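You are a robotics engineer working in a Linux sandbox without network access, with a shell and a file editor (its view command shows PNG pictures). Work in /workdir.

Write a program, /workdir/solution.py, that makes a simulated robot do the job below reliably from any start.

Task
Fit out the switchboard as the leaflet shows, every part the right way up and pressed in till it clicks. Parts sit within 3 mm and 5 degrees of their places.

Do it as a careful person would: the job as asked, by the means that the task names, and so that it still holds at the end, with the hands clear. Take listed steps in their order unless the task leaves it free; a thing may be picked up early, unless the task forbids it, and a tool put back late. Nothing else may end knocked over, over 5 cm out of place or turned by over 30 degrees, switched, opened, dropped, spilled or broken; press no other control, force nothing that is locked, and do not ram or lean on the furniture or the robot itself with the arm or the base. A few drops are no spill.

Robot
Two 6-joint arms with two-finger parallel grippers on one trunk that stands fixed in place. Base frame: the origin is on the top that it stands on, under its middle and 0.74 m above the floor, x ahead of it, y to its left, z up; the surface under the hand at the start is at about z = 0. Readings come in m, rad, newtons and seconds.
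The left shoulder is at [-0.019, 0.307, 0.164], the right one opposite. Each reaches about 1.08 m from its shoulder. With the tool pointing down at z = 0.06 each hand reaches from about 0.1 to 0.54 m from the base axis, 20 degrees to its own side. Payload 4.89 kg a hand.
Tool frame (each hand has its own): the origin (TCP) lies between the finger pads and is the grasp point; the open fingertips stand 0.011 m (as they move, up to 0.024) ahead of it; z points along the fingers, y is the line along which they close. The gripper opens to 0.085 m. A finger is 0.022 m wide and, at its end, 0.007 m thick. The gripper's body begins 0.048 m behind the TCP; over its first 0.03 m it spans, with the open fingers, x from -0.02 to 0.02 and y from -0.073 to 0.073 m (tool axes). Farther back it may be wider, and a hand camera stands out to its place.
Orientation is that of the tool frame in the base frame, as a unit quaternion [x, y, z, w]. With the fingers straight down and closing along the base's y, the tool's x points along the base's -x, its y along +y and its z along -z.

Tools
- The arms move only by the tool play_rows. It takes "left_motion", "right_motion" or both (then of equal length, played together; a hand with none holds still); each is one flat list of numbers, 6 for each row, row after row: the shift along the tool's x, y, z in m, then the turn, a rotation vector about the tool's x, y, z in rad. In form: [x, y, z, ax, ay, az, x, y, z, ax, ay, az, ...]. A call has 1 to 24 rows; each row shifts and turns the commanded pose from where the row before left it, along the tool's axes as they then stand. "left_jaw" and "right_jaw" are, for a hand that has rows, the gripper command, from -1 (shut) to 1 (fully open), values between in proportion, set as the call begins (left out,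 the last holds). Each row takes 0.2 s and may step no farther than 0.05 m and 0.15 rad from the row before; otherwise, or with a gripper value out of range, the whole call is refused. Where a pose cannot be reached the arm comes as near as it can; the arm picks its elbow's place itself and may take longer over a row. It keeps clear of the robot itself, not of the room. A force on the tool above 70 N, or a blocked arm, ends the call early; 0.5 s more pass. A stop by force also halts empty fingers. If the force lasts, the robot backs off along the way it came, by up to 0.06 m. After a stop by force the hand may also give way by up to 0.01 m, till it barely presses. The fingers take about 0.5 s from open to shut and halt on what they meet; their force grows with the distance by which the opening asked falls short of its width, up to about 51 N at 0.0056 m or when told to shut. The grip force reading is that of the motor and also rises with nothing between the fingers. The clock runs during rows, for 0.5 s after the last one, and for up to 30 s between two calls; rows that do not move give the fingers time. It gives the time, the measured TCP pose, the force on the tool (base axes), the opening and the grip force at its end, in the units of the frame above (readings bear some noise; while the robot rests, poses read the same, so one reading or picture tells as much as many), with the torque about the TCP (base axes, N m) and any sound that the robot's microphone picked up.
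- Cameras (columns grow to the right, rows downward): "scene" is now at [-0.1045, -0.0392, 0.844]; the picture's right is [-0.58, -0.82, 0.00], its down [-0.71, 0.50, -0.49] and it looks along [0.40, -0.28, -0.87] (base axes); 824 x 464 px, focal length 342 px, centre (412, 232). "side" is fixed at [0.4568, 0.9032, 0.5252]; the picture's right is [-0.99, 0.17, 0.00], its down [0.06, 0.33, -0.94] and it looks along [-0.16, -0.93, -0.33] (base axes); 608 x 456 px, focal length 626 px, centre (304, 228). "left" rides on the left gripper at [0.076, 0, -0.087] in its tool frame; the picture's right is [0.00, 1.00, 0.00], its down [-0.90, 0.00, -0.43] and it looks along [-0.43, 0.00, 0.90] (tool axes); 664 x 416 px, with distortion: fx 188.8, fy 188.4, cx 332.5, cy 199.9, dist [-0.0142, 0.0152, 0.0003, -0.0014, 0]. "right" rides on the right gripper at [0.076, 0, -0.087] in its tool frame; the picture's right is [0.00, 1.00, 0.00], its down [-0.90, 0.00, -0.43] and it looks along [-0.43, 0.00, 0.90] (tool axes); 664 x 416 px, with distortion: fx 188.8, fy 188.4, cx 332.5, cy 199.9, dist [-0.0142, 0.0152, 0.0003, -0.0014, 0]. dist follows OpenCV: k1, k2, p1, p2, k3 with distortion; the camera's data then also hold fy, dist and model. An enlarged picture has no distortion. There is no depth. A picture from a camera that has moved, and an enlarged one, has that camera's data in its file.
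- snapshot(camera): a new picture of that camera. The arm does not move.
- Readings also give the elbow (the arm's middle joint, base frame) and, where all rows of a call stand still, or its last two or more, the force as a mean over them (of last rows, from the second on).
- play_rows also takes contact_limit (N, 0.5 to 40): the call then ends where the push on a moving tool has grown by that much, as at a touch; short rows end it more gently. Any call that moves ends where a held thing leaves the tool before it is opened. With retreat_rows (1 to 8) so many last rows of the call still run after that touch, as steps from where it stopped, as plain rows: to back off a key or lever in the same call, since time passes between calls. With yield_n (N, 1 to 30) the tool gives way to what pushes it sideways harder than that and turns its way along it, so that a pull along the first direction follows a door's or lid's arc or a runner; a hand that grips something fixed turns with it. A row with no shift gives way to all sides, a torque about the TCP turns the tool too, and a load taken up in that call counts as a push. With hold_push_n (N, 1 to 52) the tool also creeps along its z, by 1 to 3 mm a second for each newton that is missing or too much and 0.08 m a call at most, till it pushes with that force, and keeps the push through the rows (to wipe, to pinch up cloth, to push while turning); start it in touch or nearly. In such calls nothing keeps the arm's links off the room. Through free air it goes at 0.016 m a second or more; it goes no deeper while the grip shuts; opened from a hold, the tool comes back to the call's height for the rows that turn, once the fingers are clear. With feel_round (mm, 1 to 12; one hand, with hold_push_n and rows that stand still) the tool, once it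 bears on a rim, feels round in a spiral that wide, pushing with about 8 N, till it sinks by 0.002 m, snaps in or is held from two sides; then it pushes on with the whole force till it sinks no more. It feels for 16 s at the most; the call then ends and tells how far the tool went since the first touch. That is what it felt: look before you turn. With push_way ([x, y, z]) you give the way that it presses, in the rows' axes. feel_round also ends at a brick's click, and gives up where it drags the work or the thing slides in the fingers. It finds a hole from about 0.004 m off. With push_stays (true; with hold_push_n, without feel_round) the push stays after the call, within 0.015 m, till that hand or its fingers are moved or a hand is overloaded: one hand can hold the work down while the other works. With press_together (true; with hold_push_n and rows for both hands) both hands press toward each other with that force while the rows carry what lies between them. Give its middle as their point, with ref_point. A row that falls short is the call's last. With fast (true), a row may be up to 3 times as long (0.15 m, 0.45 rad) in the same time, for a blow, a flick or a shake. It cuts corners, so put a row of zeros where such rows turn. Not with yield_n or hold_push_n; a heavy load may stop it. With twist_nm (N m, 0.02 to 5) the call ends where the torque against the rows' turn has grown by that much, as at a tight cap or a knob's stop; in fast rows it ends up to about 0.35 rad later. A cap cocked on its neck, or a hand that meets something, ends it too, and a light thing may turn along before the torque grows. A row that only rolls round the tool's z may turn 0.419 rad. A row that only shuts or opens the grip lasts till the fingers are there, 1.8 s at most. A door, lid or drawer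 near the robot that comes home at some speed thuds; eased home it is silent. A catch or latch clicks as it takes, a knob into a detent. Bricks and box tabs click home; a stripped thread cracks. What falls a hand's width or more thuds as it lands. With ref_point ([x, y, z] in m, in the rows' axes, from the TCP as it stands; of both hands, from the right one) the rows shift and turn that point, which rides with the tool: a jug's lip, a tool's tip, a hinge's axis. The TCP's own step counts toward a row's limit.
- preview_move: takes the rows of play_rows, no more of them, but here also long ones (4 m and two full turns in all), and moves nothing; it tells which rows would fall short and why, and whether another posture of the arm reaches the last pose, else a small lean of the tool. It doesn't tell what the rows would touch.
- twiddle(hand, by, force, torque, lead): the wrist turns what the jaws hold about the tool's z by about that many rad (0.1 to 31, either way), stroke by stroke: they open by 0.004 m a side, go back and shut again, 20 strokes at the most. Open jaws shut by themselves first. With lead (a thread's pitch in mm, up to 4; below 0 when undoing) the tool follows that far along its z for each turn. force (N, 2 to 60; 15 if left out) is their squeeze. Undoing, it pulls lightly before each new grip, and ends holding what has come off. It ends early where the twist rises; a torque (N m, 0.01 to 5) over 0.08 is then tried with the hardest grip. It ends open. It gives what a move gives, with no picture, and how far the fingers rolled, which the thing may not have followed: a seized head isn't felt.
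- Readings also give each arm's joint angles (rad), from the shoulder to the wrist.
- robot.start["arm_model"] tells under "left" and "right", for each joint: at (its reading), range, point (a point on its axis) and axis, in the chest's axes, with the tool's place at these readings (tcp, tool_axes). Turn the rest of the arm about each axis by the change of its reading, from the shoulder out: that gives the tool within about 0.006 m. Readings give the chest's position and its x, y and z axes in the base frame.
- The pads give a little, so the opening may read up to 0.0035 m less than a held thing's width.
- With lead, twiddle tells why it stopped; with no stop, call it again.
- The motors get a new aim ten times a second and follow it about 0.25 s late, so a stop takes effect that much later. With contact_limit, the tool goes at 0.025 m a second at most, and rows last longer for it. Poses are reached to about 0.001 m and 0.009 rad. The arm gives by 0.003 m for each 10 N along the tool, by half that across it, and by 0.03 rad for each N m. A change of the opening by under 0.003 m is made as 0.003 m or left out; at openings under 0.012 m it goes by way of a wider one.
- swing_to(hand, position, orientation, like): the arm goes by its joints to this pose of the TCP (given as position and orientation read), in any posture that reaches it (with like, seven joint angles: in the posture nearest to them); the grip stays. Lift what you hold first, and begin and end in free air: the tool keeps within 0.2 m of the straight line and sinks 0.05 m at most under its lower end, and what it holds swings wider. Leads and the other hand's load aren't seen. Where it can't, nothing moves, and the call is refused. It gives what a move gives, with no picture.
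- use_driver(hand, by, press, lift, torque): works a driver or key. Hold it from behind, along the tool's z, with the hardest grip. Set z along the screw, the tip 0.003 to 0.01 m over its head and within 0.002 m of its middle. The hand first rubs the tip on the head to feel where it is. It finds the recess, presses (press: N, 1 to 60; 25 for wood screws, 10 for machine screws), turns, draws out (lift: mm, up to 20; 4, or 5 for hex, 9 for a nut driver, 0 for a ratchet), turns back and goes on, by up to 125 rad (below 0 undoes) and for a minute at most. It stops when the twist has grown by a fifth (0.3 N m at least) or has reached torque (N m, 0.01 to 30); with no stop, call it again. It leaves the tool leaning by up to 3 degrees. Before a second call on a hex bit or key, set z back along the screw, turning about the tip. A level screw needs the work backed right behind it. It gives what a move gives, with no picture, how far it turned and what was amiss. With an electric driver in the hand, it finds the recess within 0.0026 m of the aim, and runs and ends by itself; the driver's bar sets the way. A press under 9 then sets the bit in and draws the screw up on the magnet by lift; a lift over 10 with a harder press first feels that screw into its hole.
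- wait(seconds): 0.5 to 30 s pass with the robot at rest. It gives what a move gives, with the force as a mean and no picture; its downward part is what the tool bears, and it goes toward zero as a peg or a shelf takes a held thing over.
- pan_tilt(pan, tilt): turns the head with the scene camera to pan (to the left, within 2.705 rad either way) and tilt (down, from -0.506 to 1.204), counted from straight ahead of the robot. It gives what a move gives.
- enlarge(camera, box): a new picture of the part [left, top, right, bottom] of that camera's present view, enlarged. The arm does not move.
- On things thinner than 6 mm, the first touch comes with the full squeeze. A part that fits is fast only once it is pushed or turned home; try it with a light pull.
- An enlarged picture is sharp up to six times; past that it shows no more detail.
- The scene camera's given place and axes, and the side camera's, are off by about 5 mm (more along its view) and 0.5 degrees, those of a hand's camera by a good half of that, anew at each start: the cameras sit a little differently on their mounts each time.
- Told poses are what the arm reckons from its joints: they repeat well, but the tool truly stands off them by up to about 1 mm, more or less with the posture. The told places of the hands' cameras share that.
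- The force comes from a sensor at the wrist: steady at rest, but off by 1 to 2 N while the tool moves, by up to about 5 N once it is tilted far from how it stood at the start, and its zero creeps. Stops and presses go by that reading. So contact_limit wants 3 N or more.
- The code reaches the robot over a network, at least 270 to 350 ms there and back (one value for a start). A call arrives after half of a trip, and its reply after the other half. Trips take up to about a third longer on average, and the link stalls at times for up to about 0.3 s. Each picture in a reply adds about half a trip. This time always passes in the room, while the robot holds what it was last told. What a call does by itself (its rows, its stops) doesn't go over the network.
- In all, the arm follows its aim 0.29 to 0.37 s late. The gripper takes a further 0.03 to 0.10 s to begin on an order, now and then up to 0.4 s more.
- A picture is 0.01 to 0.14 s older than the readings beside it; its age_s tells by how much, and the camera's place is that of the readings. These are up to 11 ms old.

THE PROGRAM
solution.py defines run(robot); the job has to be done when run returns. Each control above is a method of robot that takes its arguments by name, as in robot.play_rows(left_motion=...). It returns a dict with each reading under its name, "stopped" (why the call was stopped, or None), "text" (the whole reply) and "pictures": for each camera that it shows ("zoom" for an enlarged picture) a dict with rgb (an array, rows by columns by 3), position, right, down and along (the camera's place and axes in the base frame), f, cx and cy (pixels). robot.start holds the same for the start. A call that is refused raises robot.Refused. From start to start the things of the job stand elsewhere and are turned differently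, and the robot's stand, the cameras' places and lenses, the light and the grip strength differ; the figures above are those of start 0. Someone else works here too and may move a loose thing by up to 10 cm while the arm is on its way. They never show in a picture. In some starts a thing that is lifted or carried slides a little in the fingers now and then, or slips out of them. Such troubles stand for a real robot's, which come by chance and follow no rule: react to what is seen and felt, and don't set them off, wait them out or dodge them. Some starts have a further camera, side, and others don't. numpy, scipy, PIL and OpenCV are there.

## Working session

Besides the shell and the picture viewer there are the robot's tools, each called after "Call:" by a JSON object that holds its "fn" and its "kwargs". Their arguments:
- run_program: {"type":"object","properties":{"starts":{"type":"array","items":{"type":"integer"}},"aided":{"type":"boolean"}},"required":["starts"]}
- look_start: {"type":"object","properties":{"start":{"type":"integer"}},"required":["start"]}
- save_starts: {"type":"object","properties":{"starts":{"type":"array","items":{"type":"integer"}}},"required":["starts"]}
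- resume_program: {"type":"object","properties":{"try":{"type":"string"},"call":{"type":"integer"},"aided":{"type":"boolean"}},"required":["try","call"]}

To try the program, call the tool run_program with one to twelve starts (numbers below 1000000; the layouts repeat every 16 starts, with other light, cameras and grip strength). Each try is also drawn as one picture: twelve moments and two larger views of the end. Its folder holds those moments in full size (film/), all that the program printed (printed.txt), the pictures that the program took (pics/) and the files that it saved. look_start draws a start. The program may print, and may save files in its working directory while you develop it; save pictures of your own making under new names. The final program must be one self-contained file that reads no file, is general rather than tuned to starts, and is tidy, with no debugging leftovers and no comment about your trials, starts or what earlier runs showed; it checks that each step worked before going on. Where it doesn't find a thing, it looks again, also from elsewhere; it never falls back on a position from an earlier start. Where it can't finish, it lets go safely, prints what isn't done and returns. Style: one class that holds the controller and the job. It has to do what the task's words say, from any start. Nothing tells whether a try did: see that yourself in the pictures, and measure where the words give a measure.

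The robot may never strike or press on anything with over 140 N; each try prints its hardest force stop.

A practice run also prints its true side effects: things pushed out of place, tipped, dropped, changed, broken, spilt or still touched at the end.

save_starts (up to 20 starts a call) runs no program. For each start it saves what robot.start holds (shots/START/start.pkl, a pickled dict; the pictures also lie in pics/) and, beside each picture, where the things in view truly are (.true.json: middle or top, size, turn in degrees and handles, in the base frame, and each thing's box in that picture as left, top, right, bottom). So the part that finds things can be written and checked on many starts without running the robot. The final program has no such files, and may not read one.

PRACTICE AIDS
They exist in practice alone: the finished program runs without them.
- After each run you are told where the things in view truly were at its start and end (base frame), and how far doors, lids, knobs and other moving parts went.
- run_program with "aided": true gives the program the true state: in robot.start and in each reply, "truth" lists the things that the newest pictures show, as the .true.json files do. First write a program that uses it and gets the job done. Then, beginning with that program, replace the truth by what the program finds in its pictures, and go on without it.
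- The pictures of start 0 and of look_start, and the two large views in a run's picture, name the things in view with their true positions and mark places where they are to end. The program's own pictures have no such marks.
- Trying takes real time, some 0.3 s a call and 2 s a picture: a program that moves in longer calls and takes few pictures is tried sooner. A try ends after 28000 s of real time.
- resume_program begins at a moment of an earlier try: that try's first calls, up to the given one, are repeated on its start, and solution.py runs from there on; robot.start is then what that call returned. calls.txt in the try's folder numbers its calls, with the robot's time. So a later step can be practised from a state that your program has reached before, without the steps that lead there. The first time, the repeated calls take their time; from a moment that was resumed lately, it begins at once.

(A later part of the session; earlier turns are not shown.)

```bash
cd /workdir/dev; cat job.py
```

```text
# ------------------------------------------------------------------ the job

# The box, its board and the plugs' rest, and the wall on the right, in the box's frame.
FIXTURES = np.array([*KINDS['box'].inner, block(0, 0, 280, 176, 0, 10), block(0, REST_Y, 168, 40, 0, REST_TOP)])
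FIXTURE_EDGES = Record(inner=FIXTURES, edges=np.vstack([
    KINDS['box'].edges, outline(0, 0, 236.6, 136.5, BOX_RIM, inward=True, step=4), outline(0, 0, 279.5, 175.5, 8, step=4),
    outline(0, REST_Y, 140, 40, REST_TOP, step=4), outline(0, REST_Y, 167.5, 40, 3.3, step=4)]))
RIGHT_WALL = block(700, 0, 200, 2000, 0, 1000)[None]
ROBOT_FEET = np.eye(4), np.array([block(*ARM_BASE / MM, 170, 170, 0, 220), block(-20, 0, 150, 110, 0, 110)])
FREE_SPOTS = np.array(list(product((0.3, 0.34, 0.38), np.arange(-0.85, 0.06, 0.05))))
GIVE = 0.45 * MM
SWEEPS = ((0.3, np.pi / 2, (-0.88, -0.66, -0.44, -0.22, 0.0)), (0.33, -np.pi / 2, (-0.78, -0.55, -0.33, -0.11)))
LEFT_PARK = (0.35, 0.38, 0.42)
RIGHT_PARK = pointing_down((0.3, -0.15, 0.3), np.pi)
# Heading, lean, offset and height of the hand for the pictures of the box.
BOX_OVERVIEW = (180, 25, (0.03, 0), 0.26)
BOX_CLOSE_UPS = ((270, 0, (0.04, 0.02), 0.2), (180, 25, (0.03, 0), 0.19), (90, 0, (0.04, -0.02), 0.17))
# Plates pass under the arm's shoulder at this height, and go along the rows in a lane further out.
PLATE_HEIGHT = 0.069
LANE_OFFSET, LANE_HEIGHT = 0.07, 0.085
LEAST_MARGIN = 8 * MM
TRIES = 12
HARDEST_PRESS, HARDEST_GRIPPED_PUSH = 55, 22


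def require(condition, trouble):
    if not condition:
        raise RuntimeError(trouble)


class SwitchboardFitter:
    """Fits out the switchboard with the right hand, guided by that hand's camera."""

    def __init__(self, robot):
        self.robot = robot
        self.state = robot.start
        self.chance = np.random.default_rng(0)
        self.drift = np.zeros(3)
        self.aim = self.told_pose()
        self.mount = TOLD_MOUNT
        self.tint = self.box = self.held = self.placed = None
        self.steps, self.fitted, self.things, self.doubted, self.furniture = leaflet(), [], [], [], []
        self.sweeps = self.setbacks = 0
        self.snapped = False

    # ---- the job

    def fit_out(self):
        try:
            self.set_up()
            for step in self.steps:
                self.fit(step)
        except (RuntimeError, LookupError, self.robot.Refused) as trouble:
            print(f'Giving up: {trouble}.')
        self.withdraw()
        undone = [step.name for step in self.steps[len(self.fitted):]]
        print('Not fitted: ' + ', '.join(undone) if undone else 'Every part is fitted.')

    def set_up(self):
        """Clear the left hand away, find the box, calibrate the camera on it and find the parts."""
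        self.park_left()
        self.move(raised(self.aim, max(0.34 - self.aim[2, 3], 0.01)))
        for _ in range(4):
            try:
                views = self.sweep()
                self.tint = table_tint(views)
                self.calibrate(views)
                self.furniture = [(self.box, RIGHT_WALL), *find_leaflet(views, self.tint)]
                self.take_stock(views)
                return
            except RuntimeError as trouble:
                print(f'Setting up: {trouble}.')
                self.note('TROUBLE', trouble)
        raise LookupError('the box could not be measured')

    def fit(self, step):
        goal = self.box @ rigid(step.shift)
        self.snapped, self.doubted = False, []
        for self.setbacks in range(TRIES):
            self.note('==', len(self.fitted), step.name)
            try:
                if self.setbacks:
                    self.recover(goal)
                if not (self.held or self.placed):
                    self.fetch(step.name, goal)
                if self.held:
                    self.insert(step, goal)
                self.press_home(step, goal)
                self.fitted.append(step)
                self.save(f'{len(self.fitted):02d}')
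                return
            except (RuntimeError, self.robot.Refused) as trouble:
                print(f'{step.name}: {trouble}.')
                self.note('TROUBLE', trouble)
        raise RuntimeError(f'the {step.name} would not go in')

    def recover(self, goal):
        """Get the hand clear after a mishap, and put down what it can't fit as it holds it."""
        self.play([self.aim], may_stop=True)
        lost = bool(self.held and not self.holds())
        if lost:
            at_seat = self.held.chances > 0 and np.linalg.norm((self.held_pose() - goal)[:2, 3]) < 0.02
            self.held, self.placed, self.things = None, self.held if at_seat else None, []
        if not self.held:
            self.play([self.aim], max(self.state['right_opening'] + 4 * MM, 0.02), may_stop=True)
        plate = self.held and self.held.kind.family == 'plate'
        height = PLATE_HEIGHT - self.held_pose()[2, 3] if plate else self.travel_height(self.aim) - self.aim[2, 3]
        self.shift((max(height, 0) + 0.05 * lost) * EZ, may_stop=True)
        if self.held:
            self.held.chances -= 1
            if self.held.chances <= 0:
                self.put_aside()

    def withdraw(self):
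        """Put down what is still held and take the hand away."""
        try:
            if self.held and self.holds():
                self.put_aside()
            self.travel(RIGHT_PARK)
        except (RuntimeError, self.robot.Refused) as trouble:
            print(f'While withdrawing: {trouble}.')
            if self.held:
                self.shift((0, 0, -self.aim[2, 3]), 4 * MM, may_stop=True, contact_limit=5)
                self.play([self.aim], self.held.grip.opening, may_stop=True)
            self.shift((0, 0, 0.08), may_stop=True)

    # ---- moving

    def told_pose(self, hand='right'):
        turn = Rotation.from_quat(self.state[hand + '_orientation']).as_rotvec()
        return rigid(self.state[hand + '_position'] + self.drift, turn)

    def held_pose(self):
        return self.aim @ self.held.pose

    def holds(self):
        return self.state['right_opening'] > self.held.grip.width / 2

    def play(self, poses, opening=None, may_stop=False, **options):
        """Take the right hand through these poses. Tells whether it got there, where a stop is allowed."""
        if opening is not None:
            options['right_jaw'] = float(np.clip(2 * opening / FULL_OPENING - 1, -1, 1))
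        for first in range(0, len(poses), 24):
            batch, load = poses[first:first + 24], np.linalg.norm(self.state['right_ft_force'])
            self.state = self.robot.play_rows(right_motion=rows_between([self.aim, *batch]), **options)
            self.snapped |= 'snap' in self.state['text'].partition('heard')[2]
            told, stopped = self.told_pose(), self.state['stopped'] or ''
            miss = twist(inverse(batch[-1]) @ told)
            self.note('play', len(batch), options, 'miss', miss * 1e3, 'F', self.state['right_ft_force'], 'open', self.state['right_opening'], self.state['text'].split('head pan')[-1].partition('\n')[2].replace('\n', ' | '))
            give = max(load, np.linalg.norm(self.state['right_ft_force'])) * GIVE
            self.aim = batch[-1]
            if stopped or np.linalg.norm(miss[:3]) > 3 * MM + give or np.linalg.norm(miss[3:]) > 0.025 + 5 * give:
                self.note('TEXT', stopped, '|', self.state['text'].split('time')[0][:300])
                self.aim = told
                if "row's line" in stopped:
                    nearest = min(batch, key=lambda pose: np.linalg.norm(pose[:3, 3] - told[:3, 3]))
                    self.aim = rigid(told[:3, 3] - nearest[:3, 3]) @ nearest
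                require(may_stop, 'the hand was stopped' if stopped else 'the hand fell short')
                return False
        return True

    def shift(self, way, stride=0.045, **options):
        return self.play(straight(self.aim, rigid(way) @ self.aim, stride), **options)

    def move(self, target, **options):
        return self.play(straight(self.aim, target), **options)

    def route_to(self, target):
        """A route over everything on the table that the arm can follow to a pose, or None."""
        for margin in (0.02, 0.04, 0.07):
            way = route(self.aim, target, self.travel_height(target), margin)
            some = way[::-int(np.ceil(len(way) / 24))][::-1]
            text = self.robot.preview_move(right_motion=rows_between([self.aim, *some]))['text']
            if 'short' not in text:
                return way
            self.note('preview', margin, len(some), text[:250])
        return None

    def travel(self, target, opening=None):
        for may_stop in (True, False):
            way = self.route_to(target) or route(self.aim, target, self.travel_height(target), 0.07)
            if self.play(way, opening, may_stop):
                break
            require(not self.state['stopped'], 'the hand was stopped on its way')

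    def travel_height(self, target):
        """The height at which the hand, and what it holds, clears everything on the table."""
        points = hand_points(FULL_OPENING / 2)
        if self.held:
            points = np.vstack([points, surroundings(self.held.kind, self.held.pose, 0)])
        hang = -min((points @ pose[2, :3]).min() for pose in (self.aim, target))
        tops = [step.shift[2] + step.kind.size[2] for step in self.fitted]
        tops += [bounds(thing)[1][0, 5] for thing in self.things]
        if self.placed:
            step = self.steps[len(self.fitted)]
            tops.append(step.shift[2] + step.kind.size[2] + step.catch)
        return max([0.07] + tops) + hang + 0.012

    def park_left(self):
        start = self.told_pose('left')
        up = raised(start, LEFT_PARK[2] - start[2, 3])
        poses = [start, *straight(start, up), *straight(up, rigid(LEFT_PARK - up[:3, 3]) @ up)]
        for first in range(0, len(poses) - 1, 24):
            self.state = self.robot.play_rows(left_motion=rows_between(poses[first:first + 25]))

    # ---- looking

    def look(self, points=None):
        """An enlarged picture from the hand camera that holds these points, or all that lies ahead."""
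        box = (166, 15, 498, 223)
        if points is not None:
            pixels = project(Record(pose=self.aim @ self.mount, f=188.8, centre=(332, 200)), points)
            low, high = np.maximum(pixels.min(0), (90, 0)), np.minimum(pixels.max(0), (574, 330))
            half = np.array([1.6, 1]) * max((high - low)[0] / 3.2, (high - low)[1] / 2, 40)
            middle = np.clip((low + high) / 2, half, (664, 416) - half)
            box = np.r_[middle - half, middle + half]
        picture = self.robot.enlarge(camera='right', box=[int(round(side)) for side in box])['pictures']['zoom']
        axes = Rotation.from_matrix(np.c_[picture['right'], picture['down'], picture['along']])
        tool = rigid(picture['position'], axes.as_rotvec()) @ inverse(TOLD_MOUNT)
        tool[:3, 3] = (tool[:3, 3] + self.state['right_position']) / 2 + self.drift
        if np.linalg.norm(twist(inverse(self.aim) @ tool)[3:]) > 0.012:
            self.aim = tool
        self.aim = rigid(tool[:3, 3] - self.aim[:3, 3]) @ self.aim
        return Record(image=cv2.GaussianBlur(picture['rgb'].astype(np.float32), (0, 0), 0.8), f=picture['f'],
                      centre=np.array([picture['cx'], picture['cy']]), tool=tool, pose=tool @ self.mount,
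                      solids=[(tool, finger_boxes(self.state['right_opening']))])

    def sweep(self):
        """Pictures of the whole work area, each time from somewhere else."""
        x, heading, line = SWEEPS[self.sweeps % 2]
        jitter = self.chance.uniform(-0.03, 0.03, 3) * (self.sweeps > 1)
        self.sweeps += 1
        views = []
        for y in line if self.aim[1, 3] < ARM_BASE[1] else line[::-1]:
            self.travel(pointing_down(jitter + (x, y, 0.3), heading), FULL_OPENING)
            views.append(self.look())
            self.show('sweep', views[-1])
        return views

    def calibrate(self, views):
        """Find the box in the views, look at it from all round, and fit it and the camera's mount to that."""
        def spot(views):
            boxes = [thing for thing in find_things(views, self.tint, ['box', 'cover plate']) if thing.name == 'box']
            require(boxes, 'the box is not to be seen')
            return boxes[0].pose @ flat(0, 0, 0, np.pi * (boxes[0].pose[0, 1] < 0))

        def look(box, heading, lean, offset, height, margin=0.025):
            self.travel(pointing_down((*(box[:2, 3] + offset), height), np.radians(heading), np.radians(lean)))
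            return self.look(surroundings(KINDS['box'], box, margin))

        close = [look(spot(views), *BOX_OVERVIEW, 0.09)]
        box = spot(close)
        close += [look(box, *stand) for stand in BOX_CLOSE_UPS]
        fit = solve_mount(close, box)
        self.note('mount', twist(inverse(TOLD_MOUNT) @ fit.mount) * 1e3, 'box', twist(fit.box) * 1e3, fit.support)
        for view in close: self.show('box', view, (KINDS['box'], fit.box))
        require(fit.support > 0.4, 'the pictures of the box do not agree')
        self.mount, self.box = fit.mount, fit.box
        for view in views:
            view.pose = view.tool @ self.mount

    def missing(self):
        """The names of the parts that are neither fitted nor known to lie anywhere."""
        names = [step.name for step in self.steps[len(self.fitted):]]
        for thing in self.things:
            names.remove(thing.name)
        return names

    def take_stock(self, views):
        """Find the parts that stand on the table, and the plugs that stand in their rest."""
        self.things = []
        board = [(self.box, block(0, 0, 244, 144, 0, 66)[None])]
        for thing in find_things(views, self.tint, self.missing(), board):
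            kind, turn = KINDS[thing.name], yaw_of(inverse(thing.pose) @ self.box)
            if kind.turns == 1:
                thing.pose = thing.pose @ flat(0, 0, 0, turn - wrap(turn, np.pi) * (kind.family == 'plate'))
            place = apply(inverse(self.box), thing.pose[:3, 3]) / MM
            doubts = sum(np.linalg.norm((other.pose - thing.pose)[:2, 3]) < 0.015 for other in self.doubted)
            if kind.family == 'plate' or doubts < 2 and (kind.family != 'plug' or abs(place[1] - REST_Y) < 10):
                self.things.append(thing)
        for thing in self.things: self.note('found', thing.name, thing.pose[:3, 3] * 1e3, round(np.degrees(yaw_of(thing.pose))), round(thing.merit, 2))
        self.note('stock', len(self.things), self.missing())

    def known_scene(self):
        """The edges that the known things account for, and the solids behind which nothing is sought."""
        plates = [thing for thing in self.things if KINDS[thing.name].family == 'plate']
        return Record(box=self.box,
                      models=[(FIXTURE_EDGES, self.box), (assembly(self.fitted), self.box),
                              *[(KINDS[plate.name], plate.pose) for plate in plates]],
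< truncated lines 292-459 >
... to take one of the things that also serve to fit it, the best first."""
        options = []
        for grip in self.grips_on(things[0]):
            place = goal @ grip.pose
            if place[2, 2] > -0.4 or arm_margin(place) < 0:
                continue
            gap = self.shortfall(place, grip.width + 4 * MM, 0.7 * MM)
            place = raised(place, gap)
            for thing in things:
                grasp = thing.pose @ grip.pose
                margin = min(column_margin(grasp), column_margin(place))
                turn = winding(grasp, place)
                if gap > 0.015 or margin < LEAST_MARGIN or turn > np.pi and KINDS[thing.name].family == 'plate':
                    continue
                if not self.shortfall(grasp, grip.opening, 2 * MM, thing):
                    cost = self.grasp_cost(grip, margin, grasp, place) + gap / 0.005 + turn / 4
                    options.append(Record(thing=thing, grip=grip, spot=None, poses=(grasp, place), cost=cost))
        return sorted(options, key=lambda option: option.cost)

    def staging_options(self, things):
        """Ways to take one of the things and put it on a free spot within easy reach, the best first."""
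        grips = self.grips_on(things[0])
        for way in resting_ways(things[0]):
            takes = []
            for grip in grips:
                lift = max(2.5 * MM - apply(way @ grip.pose, hand_points(grip.opening))[:, 2].min(), 0)
                if lift > 5 * MM or (way @ grip.pose)[2, 2] > -0.3:
                    continue
                grip = altered(grip, pose=inverse(way) @ raised(way @ grip.pose, lift))
                for thing, skew, roll in product(things, (0, 12, -12, 24, -24), (0, 10, -10, 20, -20)):
                    hold = askew(grip, thing.pose[2, :3], skew, roll)
                    margin = column_margin(thing.pose @ hold.pose)
                    if margin > 0:
                        takes.append((self.grasp_cost(hold, margin, thing.pose @ grip.pose, way @ grip.pose), thing, hold))
            for _, thing, grip in sorted(takes, key=lambda take: take[0])[:150]:
                grasp = thing.pose @ grip.pose
                if not self.shortfall(grasp, grip.opening, 2 * MM, thing):
                    spot = self.free_spot(way, grip.pose, grip.opening, thing.pose, thing)
                    if spot is not None:
                        yield Record(thing=thing, grip=grip, spot=spot, poses=(grasp, spot @ grip.pose))

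    def free_spot(self, way, tool, opening, near, without=None):
        """The nearest pose on the free table in which the hand can put down a part that it holds like this."""
        solids = self.obstacles(without)
        spots = sorted(FREE_SPOTS, key=lambda spot: np.linalg.norm(spot - near[:2, 3]))
        spots = [spot for spot in spots if headroom(np.array([(*spot, 0)]), solids, 0.055) > -MM][:16]
        yaws = yaw_of(self.box) + np.radians([0, 45, -45, 90, -90, 135, -135, 180])
        for yaw, spot in product(yaws if standing(way) else self.chance.permutation(yaws), spots):
            pose = flat(*spot, 0, yaw) @ way
            if column_margin(pose @ tool) > 0.015 and not self.shortfall(pose @ tool, opening, 2 * MM, without):
                return pose
        return None

    def plan(self, name, goal):
        """The best way, of those that the arm can follow, to take a part for fitting it or else for shifting it."""
        for things in self.choices(name):
            family, lists = KINDS[things[0].name].family, []
            if things[0].name == name and (standing(things[0].pose) or family == 'plug'):
                lists.append(self.grip_options(things, goal))
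            if family != 'plate':
                lists.append(self.staging_options(things))
            for options in lists:
                for option in islice(options, 25):
                    if all(self.route_to(outward(pose, -4 * MM)) for pose in option.poses):
                        return option
        self.doubted += [thing for thing in self.things if thing.name == name]
        self.things = []
        raise RuntimeError('it lies out of reach')

    # ---- handling

    def fetch(self, name, goal):
        """Take a part of this kind in a grip that serves to fit it, by way of a free spot if need be."""
        for _ in range(5):
            option = self.plan(name, goal)
            if option.spot is None:
                self.pick(option.thing, option.grip, 3)
                self.sight_held()
                return
            self.note('staging', option.spot[:3, 3] * 1e3, option.spot[:3, 2])
            self.pick(option.thing, option.grip, 0)
            self.set_down(option.spot)
        raise RuntimeError('no grip serves to fit it')

    def pick(self, thing, grip, chances):
        """Take a part, with so many chances to fit it. If that fails, what is known of the table is no longer trusted."""
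        self.note('grip', grip.label)
        across = thing.pose[:3, :3] @ grip.across
        self.travel(rigid(0.05 * unit(EZ - across[2] * across)) @ thing.pose @ grip.pose, grip.opening)
        known, self.things = self.things, []
        if standing(thing.pose):
            expected, thing.pose = thing.pose, self.sight_standing(thing)
            if abs(yaw_of(inverse(expected) @ thing.pose)) > 1:
                self.things = known
                raise RuntimeError('it stands another way round')
        if not standing(thing.pose): self.show('lying', self.look(surroundings(KINDS[thing.name], thing.pose, 20 * MM)), (KINDS[thing.name].all_round, thing.pose))
        self.move(thing.pose @ grip.pose, contact_limit=8)
        self.close_on(thing.name, grip, inverse(grip.pose), thing.pose, chances)
        self.things = [other for other in known if other is not thing]
        self.shift((0, 0, 0.05))

    def close_on(self, name, grip, pose, origin, chances):
        self.play([self.aim], 0)
        require(grip.width - 3 * MM < self.state['right_opening'] < grip.opening - 6 * MM,
                'the fingers did not close on it')
        self.held = Record(name=name, kind=KINDS[name], pose=pose, grip=grip, origin=origin, support=0.68, chances=chances)

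    def take_out(self, pose):
        """Take hold again of a part that has not gone into its seat."""
        part = self.placed
        opening = part.grip.width + 4 * MM
        tool = flat(*pose[:3, 3], yaw_of(pose)) @ part.grip.pose
        tool = raised(tool, self.shortfall(tool, opening, 0.7 * MM))
        self.travel(raised(tool, 0.02), opening)
        if not self.move(tool, may_stop=True, contact_limit=6):
            self.shift((0, 0, 2 * MM))
        known, self.things, self.placed = self.things, [], None
        self.close_on(part.name, part.grip, inverse(self.aim) @ flat(*pose[:3, 3], yaw_of(pose)), part.origin, 3)
        self.things = known

    def let_go(self, clearance):
        """Open the fingers by this much and draw them up past the part's top."""
        opening = self.held.grip.width + clearance
        top = surroundings(self.held.kind, self.held_pose(), 0)[:, 2].max()
        depth = top - apply(self.aim, hand_points(opening))[:, 2].min()
        self.held = None
        self.play([self.aim], opening, may_stop=True)
        self.shift((0, 0, depth + 0.012))

    def put_aside(self):
        """Put the held part down: on a free spot if it is small and stands by itself, or else where it came from."""
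        held, spot = self.held, None
        if held.kind.family in ('module', 'knob'):
            spot = self.free_spot(np.eye(4), inverse(held.pose), held.grip.opening, self.aim)
        self.set_down(held.origin if spot is None else spot)

    def set_down(self, spot):
        held = self.held
        self.carry(raised(spot, 0.022))
        self.move(raised(spot, 0.022) @ inverse(held.pose))
        self.shift((0, 0, -0.026), 2 * MM, may_stop=True, contact_limit=4)
        require(self.holds(), 'it slipped out of the fingers')
        sure = standing(spot) and standing(held.origin)
        self.things = [*self.things, Record(name=held.name, pose=spot)] if sure else []
        self.let_go(9 * MM)

    def carry(self, target):
        """Bring the held part to a pose; a plate goes low, and is watched for tilting on its way."""
        if self.held.kind.family != 'plate':
            self.travel(target @ inverse(self.held.pose))
            return
        start = self.held_pose()
        self.shift(max(PLATE_HEIGHT - start[2, 3], 0) * EZ)
        if np.linalg.norm((target - start)[:2, 3]) > 0.01:
            for end in (start, target):
                lane = flat(self.box[0, 3] + LANE_OFFSET, end[1, 3], LANE_HEIGHT, yaw_of(target))
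                self.move(lane @ inverse(self.held.pose), contact_limit=6)
                self.sight_held()
                self.move(lane @ inverse(self.held.pose))
        self.move(raised(target, PLATE_HEIGHT - target[2, 3]) @ inverse(self.held.pose), contact_limit=6)
        self.move(target @ inverse(self.held.pose))

    def align(self, step, goal, hover):
        """Hang the held part at a hover pose, as square to its goal as the step wants; gives its pose there."""
        pose = self.sight_over(goal)
        for _ in range(6):
            self.depth_left(step, goal)
            if (np.abs(twist(inverse(goal) @ pose)[3:]) < step.squareness).all():
                break
            tool = hover @ inverse(pose) @ self.aim
            self.play([*straight(self.aim, tool @ rigid(turn=(0, 0, 0.03))), tool])
            pose = self.sight_over(goal)
        return pose

    def depth_left(self, step, goal):
        """How far short of its seat the fingers must let go of the held part; one that has slid too far is put aside."""
        tool = goal @ inverse(self.held.pose)
        gap = max(self.shortfall(tool, self.held.grip.width + 4 * MM, 0.7 * MM), 1.5 * MM)
        if gap > step.catch + 2 * MM or column_margin(raised(tool, gap)) < LEAST_MARGIN / 4:
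            self.put_aside()
            raise RuntimeError('it has slid too far in the fingers')
        return gap

    def insert(self, step, goal):
        """Lower the held part into its seat as far as the fingers can go, and let go of it."""
        hover = raised(goal, step.hover)
        if step.name == 'grid frame':
            hover = hover @ flat(-0.07, 0.012, 0)
        self.carry(hover)
        way = (goal - self.align(step, goal, hover))[:3, 3]
        gap = self.depth_left(step, goal)
        self.shift(way * (1, 1, 0))
        floor = self.aim[2, 3] + way[2]

        def lower(force):
            """Tells whether the part has got as deep as it has to."""
            self.shift((0, 0, floor + gap - self.aim[2, 3]), 2 * MM, may_stop=True, contact_limit=force)
            require(self.holds(), 'it slipped out of the fingers')
            self.note('inserted', (self.aim[2, 3] - floor) * 1e3, 'gap', gap * 1e3)
            return self.aim[2, 3] - floor < max(gap + MM, step.catch)

        if not lower(6):
            require(self.state['stopped'] and step.kind.family != 'plate', 'it would not go down')
            self.feel_way_in()
            require(self.aim[2, 3] - floor < max(gap + MM, step.catch), 'it caught on the way in')
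        if step.kind.family == 'plug':
            lower(18)
            self.push(floor - 2 * MM, HARDEST_GRIPPED_PUSH)
        self.placed = self.held
        self.let_go(4 * MM)

    def feel_way_in(self):
        """Let the held part, which has caught on a rim, feel round for its opening."""
        self.play([self.aim] * 2, may_stop=True, hold_push_n=12, feel_round=3, push_way=(-self.aim[2, :3]).tolist())
        self.note('felt')
        self.aim = rigid((self.told_pose() - self.aim)[:3, 3]) @ self.aim
        require(self.holds(), 'it slipped out of the fingers')

    def press_home(self, step, goal):
        """Press a part that was let go at its seat until it snaps in; take it out again if it can't."""
        for attempt in range(6):
            if self.snapped:
                break
            pose = self.sight_loose(step, goal)
            if pose is None:
                self.placed, self.things = None, []
                raise RuntimeError('it is not at its seat')
            offset = (pose - goal)[:3, 3]
            aside = np.linalg.norm(offset[:2]) > 2.5 * MM
            if attempt > 3 and np.linalg.norm(offset) < 2.5 * MM:
                print(f'The {step.name} sits in its place, but no click was heard.')
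                break
            if offset[2] > step.within_grasp and (aside or attempt > 1 or offset[2] > step.proud):
                self.take_out(pose)
                raise RuntimeError('it did not go home')
            if step.kind.family == 'plate' and offset[2] > 3 * MM:
                self.nudge(apply(pose, step.spot), 0.02 * pose[:3, 2] - offset)
            self.press(step, goal, max(offset[2], 2 * MM))
        else:
            require(self.snapped, 'it did not snap in')
        self.placed = None

    def fingertips_on(self, point):
        """The pose in which the leading edge of the fingertips touches a point."""
        grip = make_grip((0, 0, 0), 270, 16, 0)
        return rigid(point - self.box[:3, 3]) @ self.box @ grip.pose @ rigid((FINGER_WIDTH / 2, 0, 0))

    def press(self, step, goal, proud):
        """Press with the fingertips, harder and harder, on a part that stands proud of its seat."""
        touch = self.fingertips_on(apply(goal, step.spot))
        self.travel(raised(touch, 0.035), step.straddle)
        self.move(raised(touch, proud + 2 * MM), may_stop=True, contact_limit=15)
        self.push(touch[2, 3] - 5 * MM, HARDEST_PRESS)
        self.shift((0, 0, 0.035))

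    def push(self, floor, hardest):
        """Push down harder and harder, till something snaps in or the hand sinks to a height, and ease off again."""
        while not self.snapped and self.state['right_ft_force'][2] < hardest and self.told_pose()[2, 3] > floor:
            # The arm gives most along the tool, so a leaning tool pushes plumb if it is sent partly that way.
            way = self.aim[:3, 2] * (self.state['right_ft_force'][2] > 5) - EZ
            if not self.shift(3.9 * MM * unit(way), MM, may_stop=True):
                break
        self.note('pressed', (self.told_pose()[2, 3] - floor) * 1e3, self.state['right_ft_force'], self.snapped)
        self.shift((self.told_pose() - self.aim)[:3, 3], may_stop=True)

    def nudge(self, point, way):
        """Drag a plate that rests on a rim this way, with the fingertips laid lightly on a point of it."""
        way = way * (1, 1, 0)
        self.note('nudge', way * 1e3)
        self.travel(raised(self.fingertips_on(point), 0.02), 0)
        self.move(raised(self.fingertips_on(point), 3 * MM), may_stop=True, contact_limit=4)
        self.shift((0, 0, -0.008), MM, may_stop=True, contact_limit=4)
        self.shift(way + 0.7 * MM * unit(way) - MM * EZ, MM, may_stop=True)
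        self.shift((0, 0, 0.035))
```

```bash
cd /workdir/dev; sed -n 288,462p job.py
```

```text
        plates = [thing for thing in self.things if KINDS[thing.name].family == 'plate']
        return Record(box=self.box,
                      models=[(FIXTURE_EDGES, self.box), (assembly(self.fitted), self.box),
                              *[(KINDS[plate.name], plate.pose) for plate in plates]],
                      solids=[ROBOT_FEET, *self.furniture,
                              *[bounds(thing) for thing in self.things if KINDS[thing.name].family != 'plate']])

    def hunt(self, views):
        """Look closely at whatever is odd in the views, for missing parts that have fallen over."""
        self.save(f'hunt{self.calls:04d}')
        for spot in odd_spots(views, self.known_scene(), 0.045):
            names = [name for name in dict.fromkeys(self.missing()) if KINDS[name].family != 'plate'][:3]
            if not names:
                return
            close = list(islice(self.views_round(spot.point), 3))
            if len(close) < 2:
                continue
            scene = self.known_scene()
            fits = {name: fit_fallen(close, scene, KINDS[name], spot.point) for name in names}
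            name = max(names, key=lambda name: fits[name].length)
            fit = fits[name]
            if fit.length > 0:
                again = fit_fallen(close, scene, KINDS[name], apply(fit.pose, KINDS[name].size * EZ / 2))
                fit = max(fit, again, key=lambda fit: fit.length)
            self.note('odd', spot.point * 1e3, round(spot.oddness, 2), name, fit.pose[:3, 3] * 1e3, fit.pose[:3, 2], round(fit.share, 2), round(fit.length * 1e3))
            for view in close: self.show('odd', view, (KINDS[name].all_round, fit.pose))
            if fit.share > LEAST_SHARE:
                self.things.append(Record(name=name, pose=fit.pose))

    def look_for(self, name):
        """Look the table over, twice if a part is missing, and then hunt for that."""
        views = self.sweep()
        self.take_stock(views)
        for _ in range(2):
            if self.missing():
                views += self.sweep()
                self.take_stock(views)
            if self.missing():
                self.hunt(views)
            if any(thing.name == name for thing in self.things):
                return
        raise LookupError(f'no {name} is to be seen')

    def choices(self, name):
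        """Groups of parts to take one of next: what lies on the switchboard, then this kind fallen over, then standing."""
        if all(thing.name != name for thing in self.things):
            self.look_for(name)
        groups = [[thing] for thing in self.things if on_switchboard(self.box, thing.pose[:3, 3])]
        groups += [[thing] for thing in self.things if thing.name == name and not standing(thing.pose)]
        groups += [[thing for thing in self.things if thing.name == name and standing(thing.pose)]]
        return [group for group in groups if group]

    def anchor(self, view, solids=()):
        """Shift a view, and the hand's reckoned place, so that the switchboard lies where it is known to."""
        board = assembly(self.fitted)
        moves = move_grid(*[(way, 2.4 * MM, 0.4 * MM) for way in (SHIFT_X, SHIFT_Y, SHIFT_Z)])
        starts = [self.box, *search_poses(view, board, self.box, solids, moves, most=2)]
        fit = max((refine_pose([view], board, start, [1 * MM] * 3 + [1e-4] * 3, solids, (1.1, 0.8, 0.6, 0.4), self.box)
                   for start in starts), key=lambda fit: fit.support)
        drift = np.clip(self.drift + (self.box - fit.pose)[:3, 3] * (fit.support > 0.35), -3 * MM, 3 * MM)
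        back, self.drift = rigid(drift - self.drift), drift
        self.note('anchor', back[:3, 3] * 1e3, drift * 1e3, round(fit.support, 2), round(fit.count))
        view.pose, view.tool, self.aim = back @ view.pose, back @ view.tool, back @ self.aim
        view.solids = [(back @ pose, boxes) for pose, boxes in view.solids]

    def views_round(self, point):
        """Pictures that look down on a point from different sides."""
        for heading, lean in ((90, 0), (180, 25), (270, 0), (135, 45), (225, 45), (180, 5)):
            pose = pointing_down((0, 0, 0), np.radians(heading), np.radians(lean))
            camera = pose @ self.mount
            pose[:3, 3] = point - camera[:3, 3] - 0.33 * camera[:3, 2]
            while arm_margin(pose) < 0.04 and np.linalg.norm(pose[:2, 3] - ARM_BASE) < 0.45:
                pose = outward(pose, 0.01)
            way = not self.shortfall(pose, FULL_OPENING, 0.02) and self.route_to(pose)
            if way:
                self.play(way, FULL_OPENING)
                yield self.look(point + box_corners((-0.08, -0.08, -0.02), (0.08, 0.08, 0.02)))

    def sight_held(self, *others):
        """Measure how the held part lies in the fingers, in a picture that also shows its other poses."""
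        held = self.held
        require(self.holds(), 'it slipped out of the fingers')

        def look():
            poses = (self.held_pose(), *others)
            return self.look(np.vstack([surroundings(held.kind, pose, 20 * MM) for pose in poses]))

        view = look()
        fit = fit_held([view], held)
        if fit.support < held.support - 0.08:
            self.note('doubt', round(fit.support, 2))
            self.shift((0.008, 0.008, 0.012))
            aside = look()
            self.show('aside', aside)
            self.shift((-0.008, -0.008, -0.012))
            view = look()
            fit = fit_held([view, aside], held, widely=True)
        self.note('held', twist(held.grip.pose @ fit.pose) * 1e3, round(fit.support, 2), round(fit.count))
        if not others: self.show('held', view, (held.kind, view.tool @ fit.pose))
        require(fit.support > 0.35, 'it is not seen to lie well in the fingers')
        held.pose, held.support = fit.pose, fit.support
        return view

    def sight_over(self, goal):
        """Where the held part is, by a picture that shows it together with the switchboard."""
        view = self.sight_held(goal)
        self.anchor(view, [(view.tool @ self.held.pose, self.held.kind.inner)])
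        self.show('align', view, (self.held.kind, view.tool @ self.held.pose), (assembly(self.fitted), self.box))
        self.note('at', twist(inverse(goal) @ view.tool @ self.held.pose) * 1e3)
        return view.tool @ self.held.pose

    def sight_loose(self, step, goal):
        """The pose of a part that was let go at its seat, or None if it is not there."""
        tool = goal @ self.placed.grip.pose
        self.travel(raised(tool, self.travel_height(tool) - tool[2, 3]), FULL_OPENING)
        view = self.look(surroundings(step.kind, goal, 25 * MM))
        self.anchor(view, [(goal, step.kind.inner)])
        board = [(self.box, assembly(self.fitted).inner)]
        fits = [refine_pose([view], step.kind, raised(goal, height), [1.5 * MM] * 2 + [3 * MM] + [0.03] * 3, board,
                            (2, 1.5, 1, 0.7, 0.5)) for height in np.arange(MM, step.catch + 8 * MM, 3 * MM)]
        fit = max(fits, key=lambda fit: fit.support - (fit.pose - goal)[2, 3] / 0.2)
        self.show('loose', view, (step.kind, fit.pose))
        self.note('loose', twist(inverse(goal) @ fit.pose) * 1e3, np.array([f.support for f in fits]), evidence(view, step.kind, fit))
        return fit.pose if evidence(view, step.kind, fit) > LEAST_EVIDENCE else None

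    def sight_standing(self, thing):
        """The pose of a part on the table that is still about where it was seen, the way round that it shows."""
        kind = KINDS[thing.name]
        view = self.look(surroundings(kind, thing.pose, 20 * MM))
        fits = [fit_level([view], kind, thing.pose @ flat(0, 0, 0, 2 * np.pi * way / kind.turns), 6 * MM, 0.08,
                          lift=1.2 * MM) for way in range(kind.turns)]
        rates = [evidence(view, kind, fit) - 0.1 * (way > 0) for way, fit in enumerate(fits)]
        self.note('pick', thing.name, twist(inverse(thing.pose) @ fits[0].pose) * 1e3, fits[0].support, np.array(rates))
        self.show('pick', view, (kind, fits[0].pose))
        if max(rates) < LEAST_EVIDENCE:
            self.doubted.append(thing)
            raise RuntimeError('it no longer lies where it was seen')
        return fits[np.argmax(rates)].pose

    # ---- planning

    def obstacles(self, without=None):
        solids = [(self.box, FIXTURES), *self.furniture] + [bounds(thing) for thing in self.things if thing is not without]
        for step in self.fitted:
            seated = Record(name=step.name, pose=self.box @ rigid(step.shift))
            solids.append(bounds(seated) if step.kind.family == 'plate' else (seated.pose, step.kind.inner))
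        return solids

    def shortfall(self, tool, opening, margin, without=None):
        """How far above this pose the hand has to stay to keep clear of everything."""
        return max(0, margin - headroom(apply(tool, hand_points(opening)), self.obstacles(without), margin))

    def grips_on(self, thing):
        """The grips that suit the way a part lies."""
        if standing(thing.pose):
            return grips_for(thing.name)
        grips = []
        for grip in grips_all_round(thing.name):
            grasp = thing.pose @ grip.pose
            if grasp[2, 2] < -0.35 and abs(grasp[2, 1]) < 0.65:
                lift = self.shortfall(grasp, grip.opening, 2.1 * MM, thing)
                if lift < 7 * MM:
                    grips.append(altered(grip, pose=inverse(thing.pose) @ raised(grasp, lift), cost=grip.cost + lift / (3 * MM)))
        return grips

    def grasp_cost(self, grip, margin, *tools):
        """What speaks against a grip; after a setback chance has a say, so that another one is tried."""
        return (grip.cost + max(slant(tool) for tool in tools) + (max(0, 0.018 - margin) / 0.004) ** 2
                + self.setbacks * self.chance.random())

    def grip_options(self, things, goal):
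        """Ways to take one of the things that also serve to fit it, the best first."""
        options = []
        for grip in self.grips_on(things[0]):
            place = goal @ grip.pose
```

```bash
cd /workdir/dev; cat core.py
```

```text
from itertools import islice, product
from types import SimpleNamespace as Record

import cv2
import numpy as np
from scipy.optimize import least_squares
from scipy.spatial.transform import Rotation

MM = 0.001
EX, EY, EZ = np.eye(3)


# ---------------------------------------------------------------- geometry

def unit(v):
    return v / np.maximum(np.linalg.norm(v, axis=-1, keepdims=True), 1e-12)


def wrap(angle, period=2 * np.pi):
    return (angle + period / 2) % period - period / 2


def rigid(shift=(0, 0, 0), turn=(0, 0, 0)):
    """The 4 x 4 pose with this shift and this rotation vector."""
    pose = np.eye(4)
    pose[:3, :3] = cv2.Rodrigues(np.array(turn, float))[0]
    pose[:3, 3] = shift
    return pose


def flat(x, y, z, yaw=0.0):
    return rigid((x, y, z), (0, 0, yaw))


def inverse(pose):
    back = np.eye(4)
    back[:3, :3] = pose[:3, :3].T
    back[:3, 3] = -pose[:3, :3].T @ pose[:3, 3]
    return back


def twist(pose):
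    """Shift and rotation vector of a pose, as six numbers."""
    return np.r_[pose[:3, 3], Rotation.from_matrix(pose[:3, :3]).as_rotvec()]


def apply(pose, points):
    return np.asarray(points, float) @ pose[:3, :3].T + pose[:3, 3]


def yaw_of(pose):
    return np.arctan2(pose[1, 0], pose[0, 0])


def project(view, points):
    local = apply(inverse(view.pose), points)
    return view.f * local[..., :2] / np.maximum(local[..., 2:], 1e-3) + view.centre


def back_project(view, pixels, height):
    """Where the rays of these pixels meet the level plane at this height."""
    slopes = (np.asarray(pixels, float) - view.centre) / view.f
    rays = np.concatenate([slopes, np.ones_like(slopes[..., :1])], -1) @ view.pose[:3, :3].T
    eye = view.pose[:3, 3]
    return eye + rays * (height - eye[2]) / np.minimum(rays[..., 2:], -1e-3)


def sample(image, pixels):
    """Bilinear samples of an image at an (n, m, 2) array of pixels."""
    return cv2.remap(image, pixels.astype(np.float32), None, cv2.INTER_LINEAR,
                     borderMode=cv2.BORDER_REPLICATE)


def hidden(points, eye, solids, grow=0.0):
    """Which points lie behind one of the solids, each a (pose, rows of low and high corner)."""
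    result = np.zeros(len(points), bool)
    for pose, boxes in solids:
        back = inverse(pose)
        start = apply(back, points)[:, None]
        way = apply(back, eye) - start
        way[np.abs(way) < 1e-9] = 1e-9
        low, high = (boxes[:, :3] - grow - start) / way, (boxes[:, 3:] + grow - start) / way
        enter, leave = np.minimum(low, high).max(-1), np.maximum(low, high).min(-1)
        result |= ((enter < leave) & (leave > 0) & (enter < 1)).any(1)
    return result


# ------------------------------------------------------------- edge models
# An edge model is an array of samples. Each row holds a point, the edge's direction, the
# normals of the two faces that meet there, the radius that rounds it, the length it stands
# for and whether the picture has to brighten (1) or darken (-1) outward across it. The
# builders take millimetres.

def edge(start, end, face, side, radius=0.0, step=2.0, contrast=0):
    start, end, face, side = (np.array(v, float) for v in (start, end, face, side))
    length = np.linalg.norm(end - start)
    count = max(1, int(length / step))
    points = start + np.outer((np.arange(count) + 0.5) / count, end - start) - radius * (face + side)
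    rest = np.r_[unit(end - start), face, side, radius * MM, length / count * MM, contrast]
    return np.c_[points * MM, np.tile(rest, (count, 1))]


def outline(x, y, width, length, z, face=1, inward=False, corner=0.6, **style):
    """The four level edges of a block's top (face 1) or bottom (-1), or of a window."""
    rows = []
    for side, along, reach, span in ((EX, EY, width, length), (EY, EX, length, width)):
        for sign in (1, -1):
            middle, half = np.array([x, y, z]) + sign * side * reach / 2, along * (span / 2 - corner)
            rows.append(edge(middle - half, middle + half, face * EZ,
                             -sign * side if inward else sign * side, **style))
    return np.vstack(rows)


def uprights(x, y, width, length, low, high, radius=0.0, step=2.0):
    return np.vstack([edge((x + i * width / 2, y + j * length / 2, low),
                           (x + i * width / 2, y + j * length / 2, high), i * EX, j * EY, radius, step)
                      for i in (1, -1) for j in (1, -1)])


def circle(x, y, z, radius, face=1):
    """The top (face 1) or bottom (-1) rim of an upright cylinder, or a painted dot."""
    count = int(np.clip(4 * radius, 8, 40))
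    angles = 2 * np.pi * np.arange(count) / count
    out = np.c_[np.cos(angles), np.sin(angles), np.zeros(count)]
    return np.c_[((x, y, z) + radius * out) * MM, np.cross(EZ, out), np.tile(face * EZ, (count, 1)), out,
                 np.tile((0, min(2 * np.pi / count, 0.35) * radius * MM, 0), (count, 1))]


def flanks(x, y, low, high, radius):
    """The two lines along which an upright cylinder is seen against its background."""
    ends, none = ((x, y, low), (x, y, high)), np.zeros(3)
    return np.vstack([edge(*ends, none, none, radius, 1.0), edge(*ends[::-1], none, none, radius, 1.0)])


def dome(z, radius):
    """The line along which the upper half of a ball is seen against its background."""
    rows = circle(0, 0, z, radius)
    rows[:, :3], rows[:, 6:12], rows[:, 12] = z * MM * EZ, np.r_[0, 0, 0, EZ], radius * MM
    return rows


def block(x, y, width, length, low, high):
    return np.array([x - width / 2, y - length / 2, low, x + width / 2, y + length / 2, high]) * MM


def visible_edges(view, model, pose, solids=()):
    """The samples of a model that a view shows: points in the model's frame, pixels, outward normals."""
    eye = apply(inverse(pose), view.pose[:3, 3])
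    points, along, face, side = (model.edges[:, i:i + 3] for i in (0, 3, 6, 9))
    sight = unit(eye - points)
    facing, siding = (face * sight).sum(1), (side * sight).sum(1)
    round_flank = ~face.any(1)
    across = unit(np.cross(along, sight))
    inward = (across * (face + side)).sum(1) < 0
    across[inward] *= -1
    along = np.where(inward[:, None], -along, along)
    crease = (facing > 0) & (siding > 0)
    points = points + model.edges[:, 12:13] * np.where(crease[:, None], unit(face + side), across)
    keep = np.where(round_flank, ~inward, (facing > 0.08) | (siding > 0.15))
    keep &= np.abs((along * sight).sum(1)) < 0.93
    keep &= ~(crease & (np.minimum(facing, siding) < 0.04))
    keep[keep] = ~hidden(points[keep] + sight[keep] * MM, eye, [(np.eye(4), model.inner)], -0.3 * MM)
    world = apply(pose, points)
    pixels = project(view, world)
    size = np.array(view.image.shape[1::-1])
    keep &= ((pixels > 4) & (pixels < size - 5)).all(1)
    keep[keep] = ~hidden(world[keep], view.pose[:3, 3], list(solids) + view.solids, 0.8 * MM)
    points, world, pixels = points[keep], world[keep], pixels[keep]
    stride = project(view, world + (along[keep] * model.edges[keep, 13:14]) @ pose[:3, :3].T) - pixels
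    trust = np.where(crease[keep] & (model.edges[keep, 12] > 0), 0.25, 1.0)
    scale = view.f / apply(inverse(view.pose), world)[:, 2]
    return Record(points=points, pixels=pixels, stride=stride, trust=trust, scale=scale, keep=keep,
                  normal=unit(stride[:, ::-1] * (-1, 1)), contrast=model.edges[keep, 14:])


def edge_strength(view, seen, reach):
    """Colour gradient across each seen edge sample, at each whole pixel within the reach."""
    offsets = np.arange(-reach - 1, reach + 2)
    line = seen.pixels[:, None] + offsets[:, None] * seen.normal[:, None]
    profile = np.mean([sample(view.image, line + share * seen.stride[:, None])
                       for share in (-0.4, -0.2, 0, 0.2, 0.4)], 0)
    rise = profile[:, 2:] - profile[:, :-2]
    slope = np.linalg.norm(rise, axis=-1) * (rise.sum(-1) * seen.contrast >= 0)
    return slope * 110 / (cv2.dilate(profile[:, 1:-1].mean(-1), np.ones((1, 13))) + 30)


def match_edges(view, model, pose, solids, reach):
    """Pair the model's visible samples with the picture's edges within the reach (metres)."""
    seen = visible_edges(view, model, pose, solids)
    if len(seen.points) == 0:
        seen.found, seen.weight = seen.pixels, seen.trust
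        return seen
    limit = np.maximum(reach * seen.scale, 1.5)
    span = int(limit.max()) + 2
    strength = edge_strength(view, seen, span)
    offsets = np.arange(-span + 1, span)
    left, middle, right = strength[:, :-2], strength[:, 1:-1], strength[:, 2:]
    peaks = (middle >= left) & (middle > right) & (np.abs(offsets) <= limit[:, None] + 0.5)
    merit = peaks * middle * np.exp(-(offsets / limit[:, None]) ** 2)
    best, rows = merit.argmax(1), np.arange(len(merit))
    left, middle, right = left[rows, best], middle[rows, best], right[rows, best]
    shift = offsets[best] + 0.5 * (left - right) / np.minimum(left - 2 * middle + right, -1e-6)
    clear = merit[rows, best] > 0
    seen.found = seen.pixels + np.where(clear, shift, 0)[:, None] * seen.normal
    seen.weight = clear * seen.trust * np.clip((middle - 2.5) / 6, 0, 1)
    return seen


def edge_errors(view, seen, pose):
    """Distance in metres of each matched sample from its edge in the picture."""
    return ((project(view, apply(pose, seen.points)) - seen.found) * seen.normal).sum(1) / seen.scale


def edge_slopes(view, seen, pose):
    """How each sample's distance changes with a small shift and turn in the model's frame."""
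    slopes = (seen.pixels - view.centre) / view.f
    push = np.c_[seen.normal, -(slopes * seen.normal).sum(1)] @ view.pose[:3, :3].T @ pose[:3, :3]
    return np.c_[push, np.cross(seen.points, push)]


def search_poses(view, model, pose, solids, moves, slack=0.15 * MM, most=1):
    """Of many small moves in the model's frame, take those that lay most edges on edges."""
    seen = visible_edges(view, model, pose, solids)
    if len(seen.points) < 8:
        return [pose]
    slopes = (edge_slopes(view, seen, pose).T * seen.scale).astype(np.float32)
    span = min(int(np.abs(moves[::len(moves) // 500 + 1] @ slopes).max()) + 2, 150)
    strength = np.tanh(np.maximum(edge_strength(view, seen, span) - 2, 0) / 12).astype(np.float32)
    strength = cv2.dilate(strength, np.ones((1, 2 * int(slack * np.median(seen.scale) + 0.5) + 1)))
    some = np.arange(0, len(strength), len(strength) // 300 + 1)
    scores = np.concatenate([
        strength[some, np.clip(batch.astype(np.float32) @ slopes[:, some] + span + 0.5, 0, 2 * span).astype(int)]
        @ seen.trust[some] for batch in np.array_split(moves, len(moves) // 4000 + 1)])
    best = []
    for move in moves[np.argsort(-scores)[:300]]:
        if len(best) < most and all(np.std((move - other) @ slopes / seen.scale) > 2 * slack for other in best):
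            best.append(move)
    return [pose @ rigid(move[:3], move[3:]) for move in best]


def search_pose(view, model, pose, solids, moves):
    return search_poses(view, model, pose, solids, moves)[0]


def move_grid(*ranges):
    """All combinations of moves; each range is (direction as six numbers, extent, step)."""
    steps = [np.arange(-round(extent / step), round(extent / step) + 1) * step for _, extent, step in ranges]
    amounts = np.stack(np.meshgrid(*steps), -1).reshape(-1, len(ranges))
    return amounts @ np.array([direction for direction, _, _ in ranges], float)


def refine_pose(views, model, pose, spread, solids=(), reaches=(0.9, 0.6, 0.4, 0.35), prior=None):
    """Fit a pose to the edges in the views; spread is the prior's deviation in the model's frame."""
    prior = pose if prior is None else prior
    stiffness = np.diag(1 / np.square(spread))
    support = count = 0
    for reach in reaches:
        matches = [(view, match_edges(view, model, pose, solids, reach * MM)) for view in views]
        matches = [(view, seen) for view, seen in matches if len(seen.points)]
        if not matches:
            return Record(pose=pose, support=0.0, count=0)
        weight = np.concatenate([seen.weight for _, seen in matches])
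        slopes = np.vstack([edge_slopes(view, seen, pose) for view, seen in matches])
        grain = np.concatenate([np.maximum(0.3 * reach * MM, 0.4 / seen.scale) for _, seen in matches])
        for _ in range(4):
            errors = np.concatenate([edge_errors(view, seen, pose) for view, seen in matches])
            robust = weight / (1 + (errors / grain) ** 2) / (3 * grain) ** 2
            step = np.linalg.solve(slopes.T * robust @ slopes + stiffness,
                                   -slopes.T @ (robust * errors) - stiffness @ twist(inverse(prior) @ pose))
            pose = pose @ rigid(step[:3], step[3:])
        count = sum(seen.trust.sum() for _, seen in matches)
        support = (weight * (np.abs(errors) < 2 * grain)).sum() / count
    return Record(pose=pose, support=support, count=count)


def rectify(view, pose, half_width, half_length, pitch):
    """The picture as it lies on the x-y plane of a pose: x to the right, y upward."""
    xs, ys = np.arange(-half_width, half_width, pitch), np.arange(half_length, -half_length, -pitch)
    grid = np.stack([*np.meshgrid(xs + pitch / 2, ys - pitch / 2), np.zeros((len(ys), len(xs)))], -1)
    return sample(view.image, project(view, apply(pose, grid)))
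```

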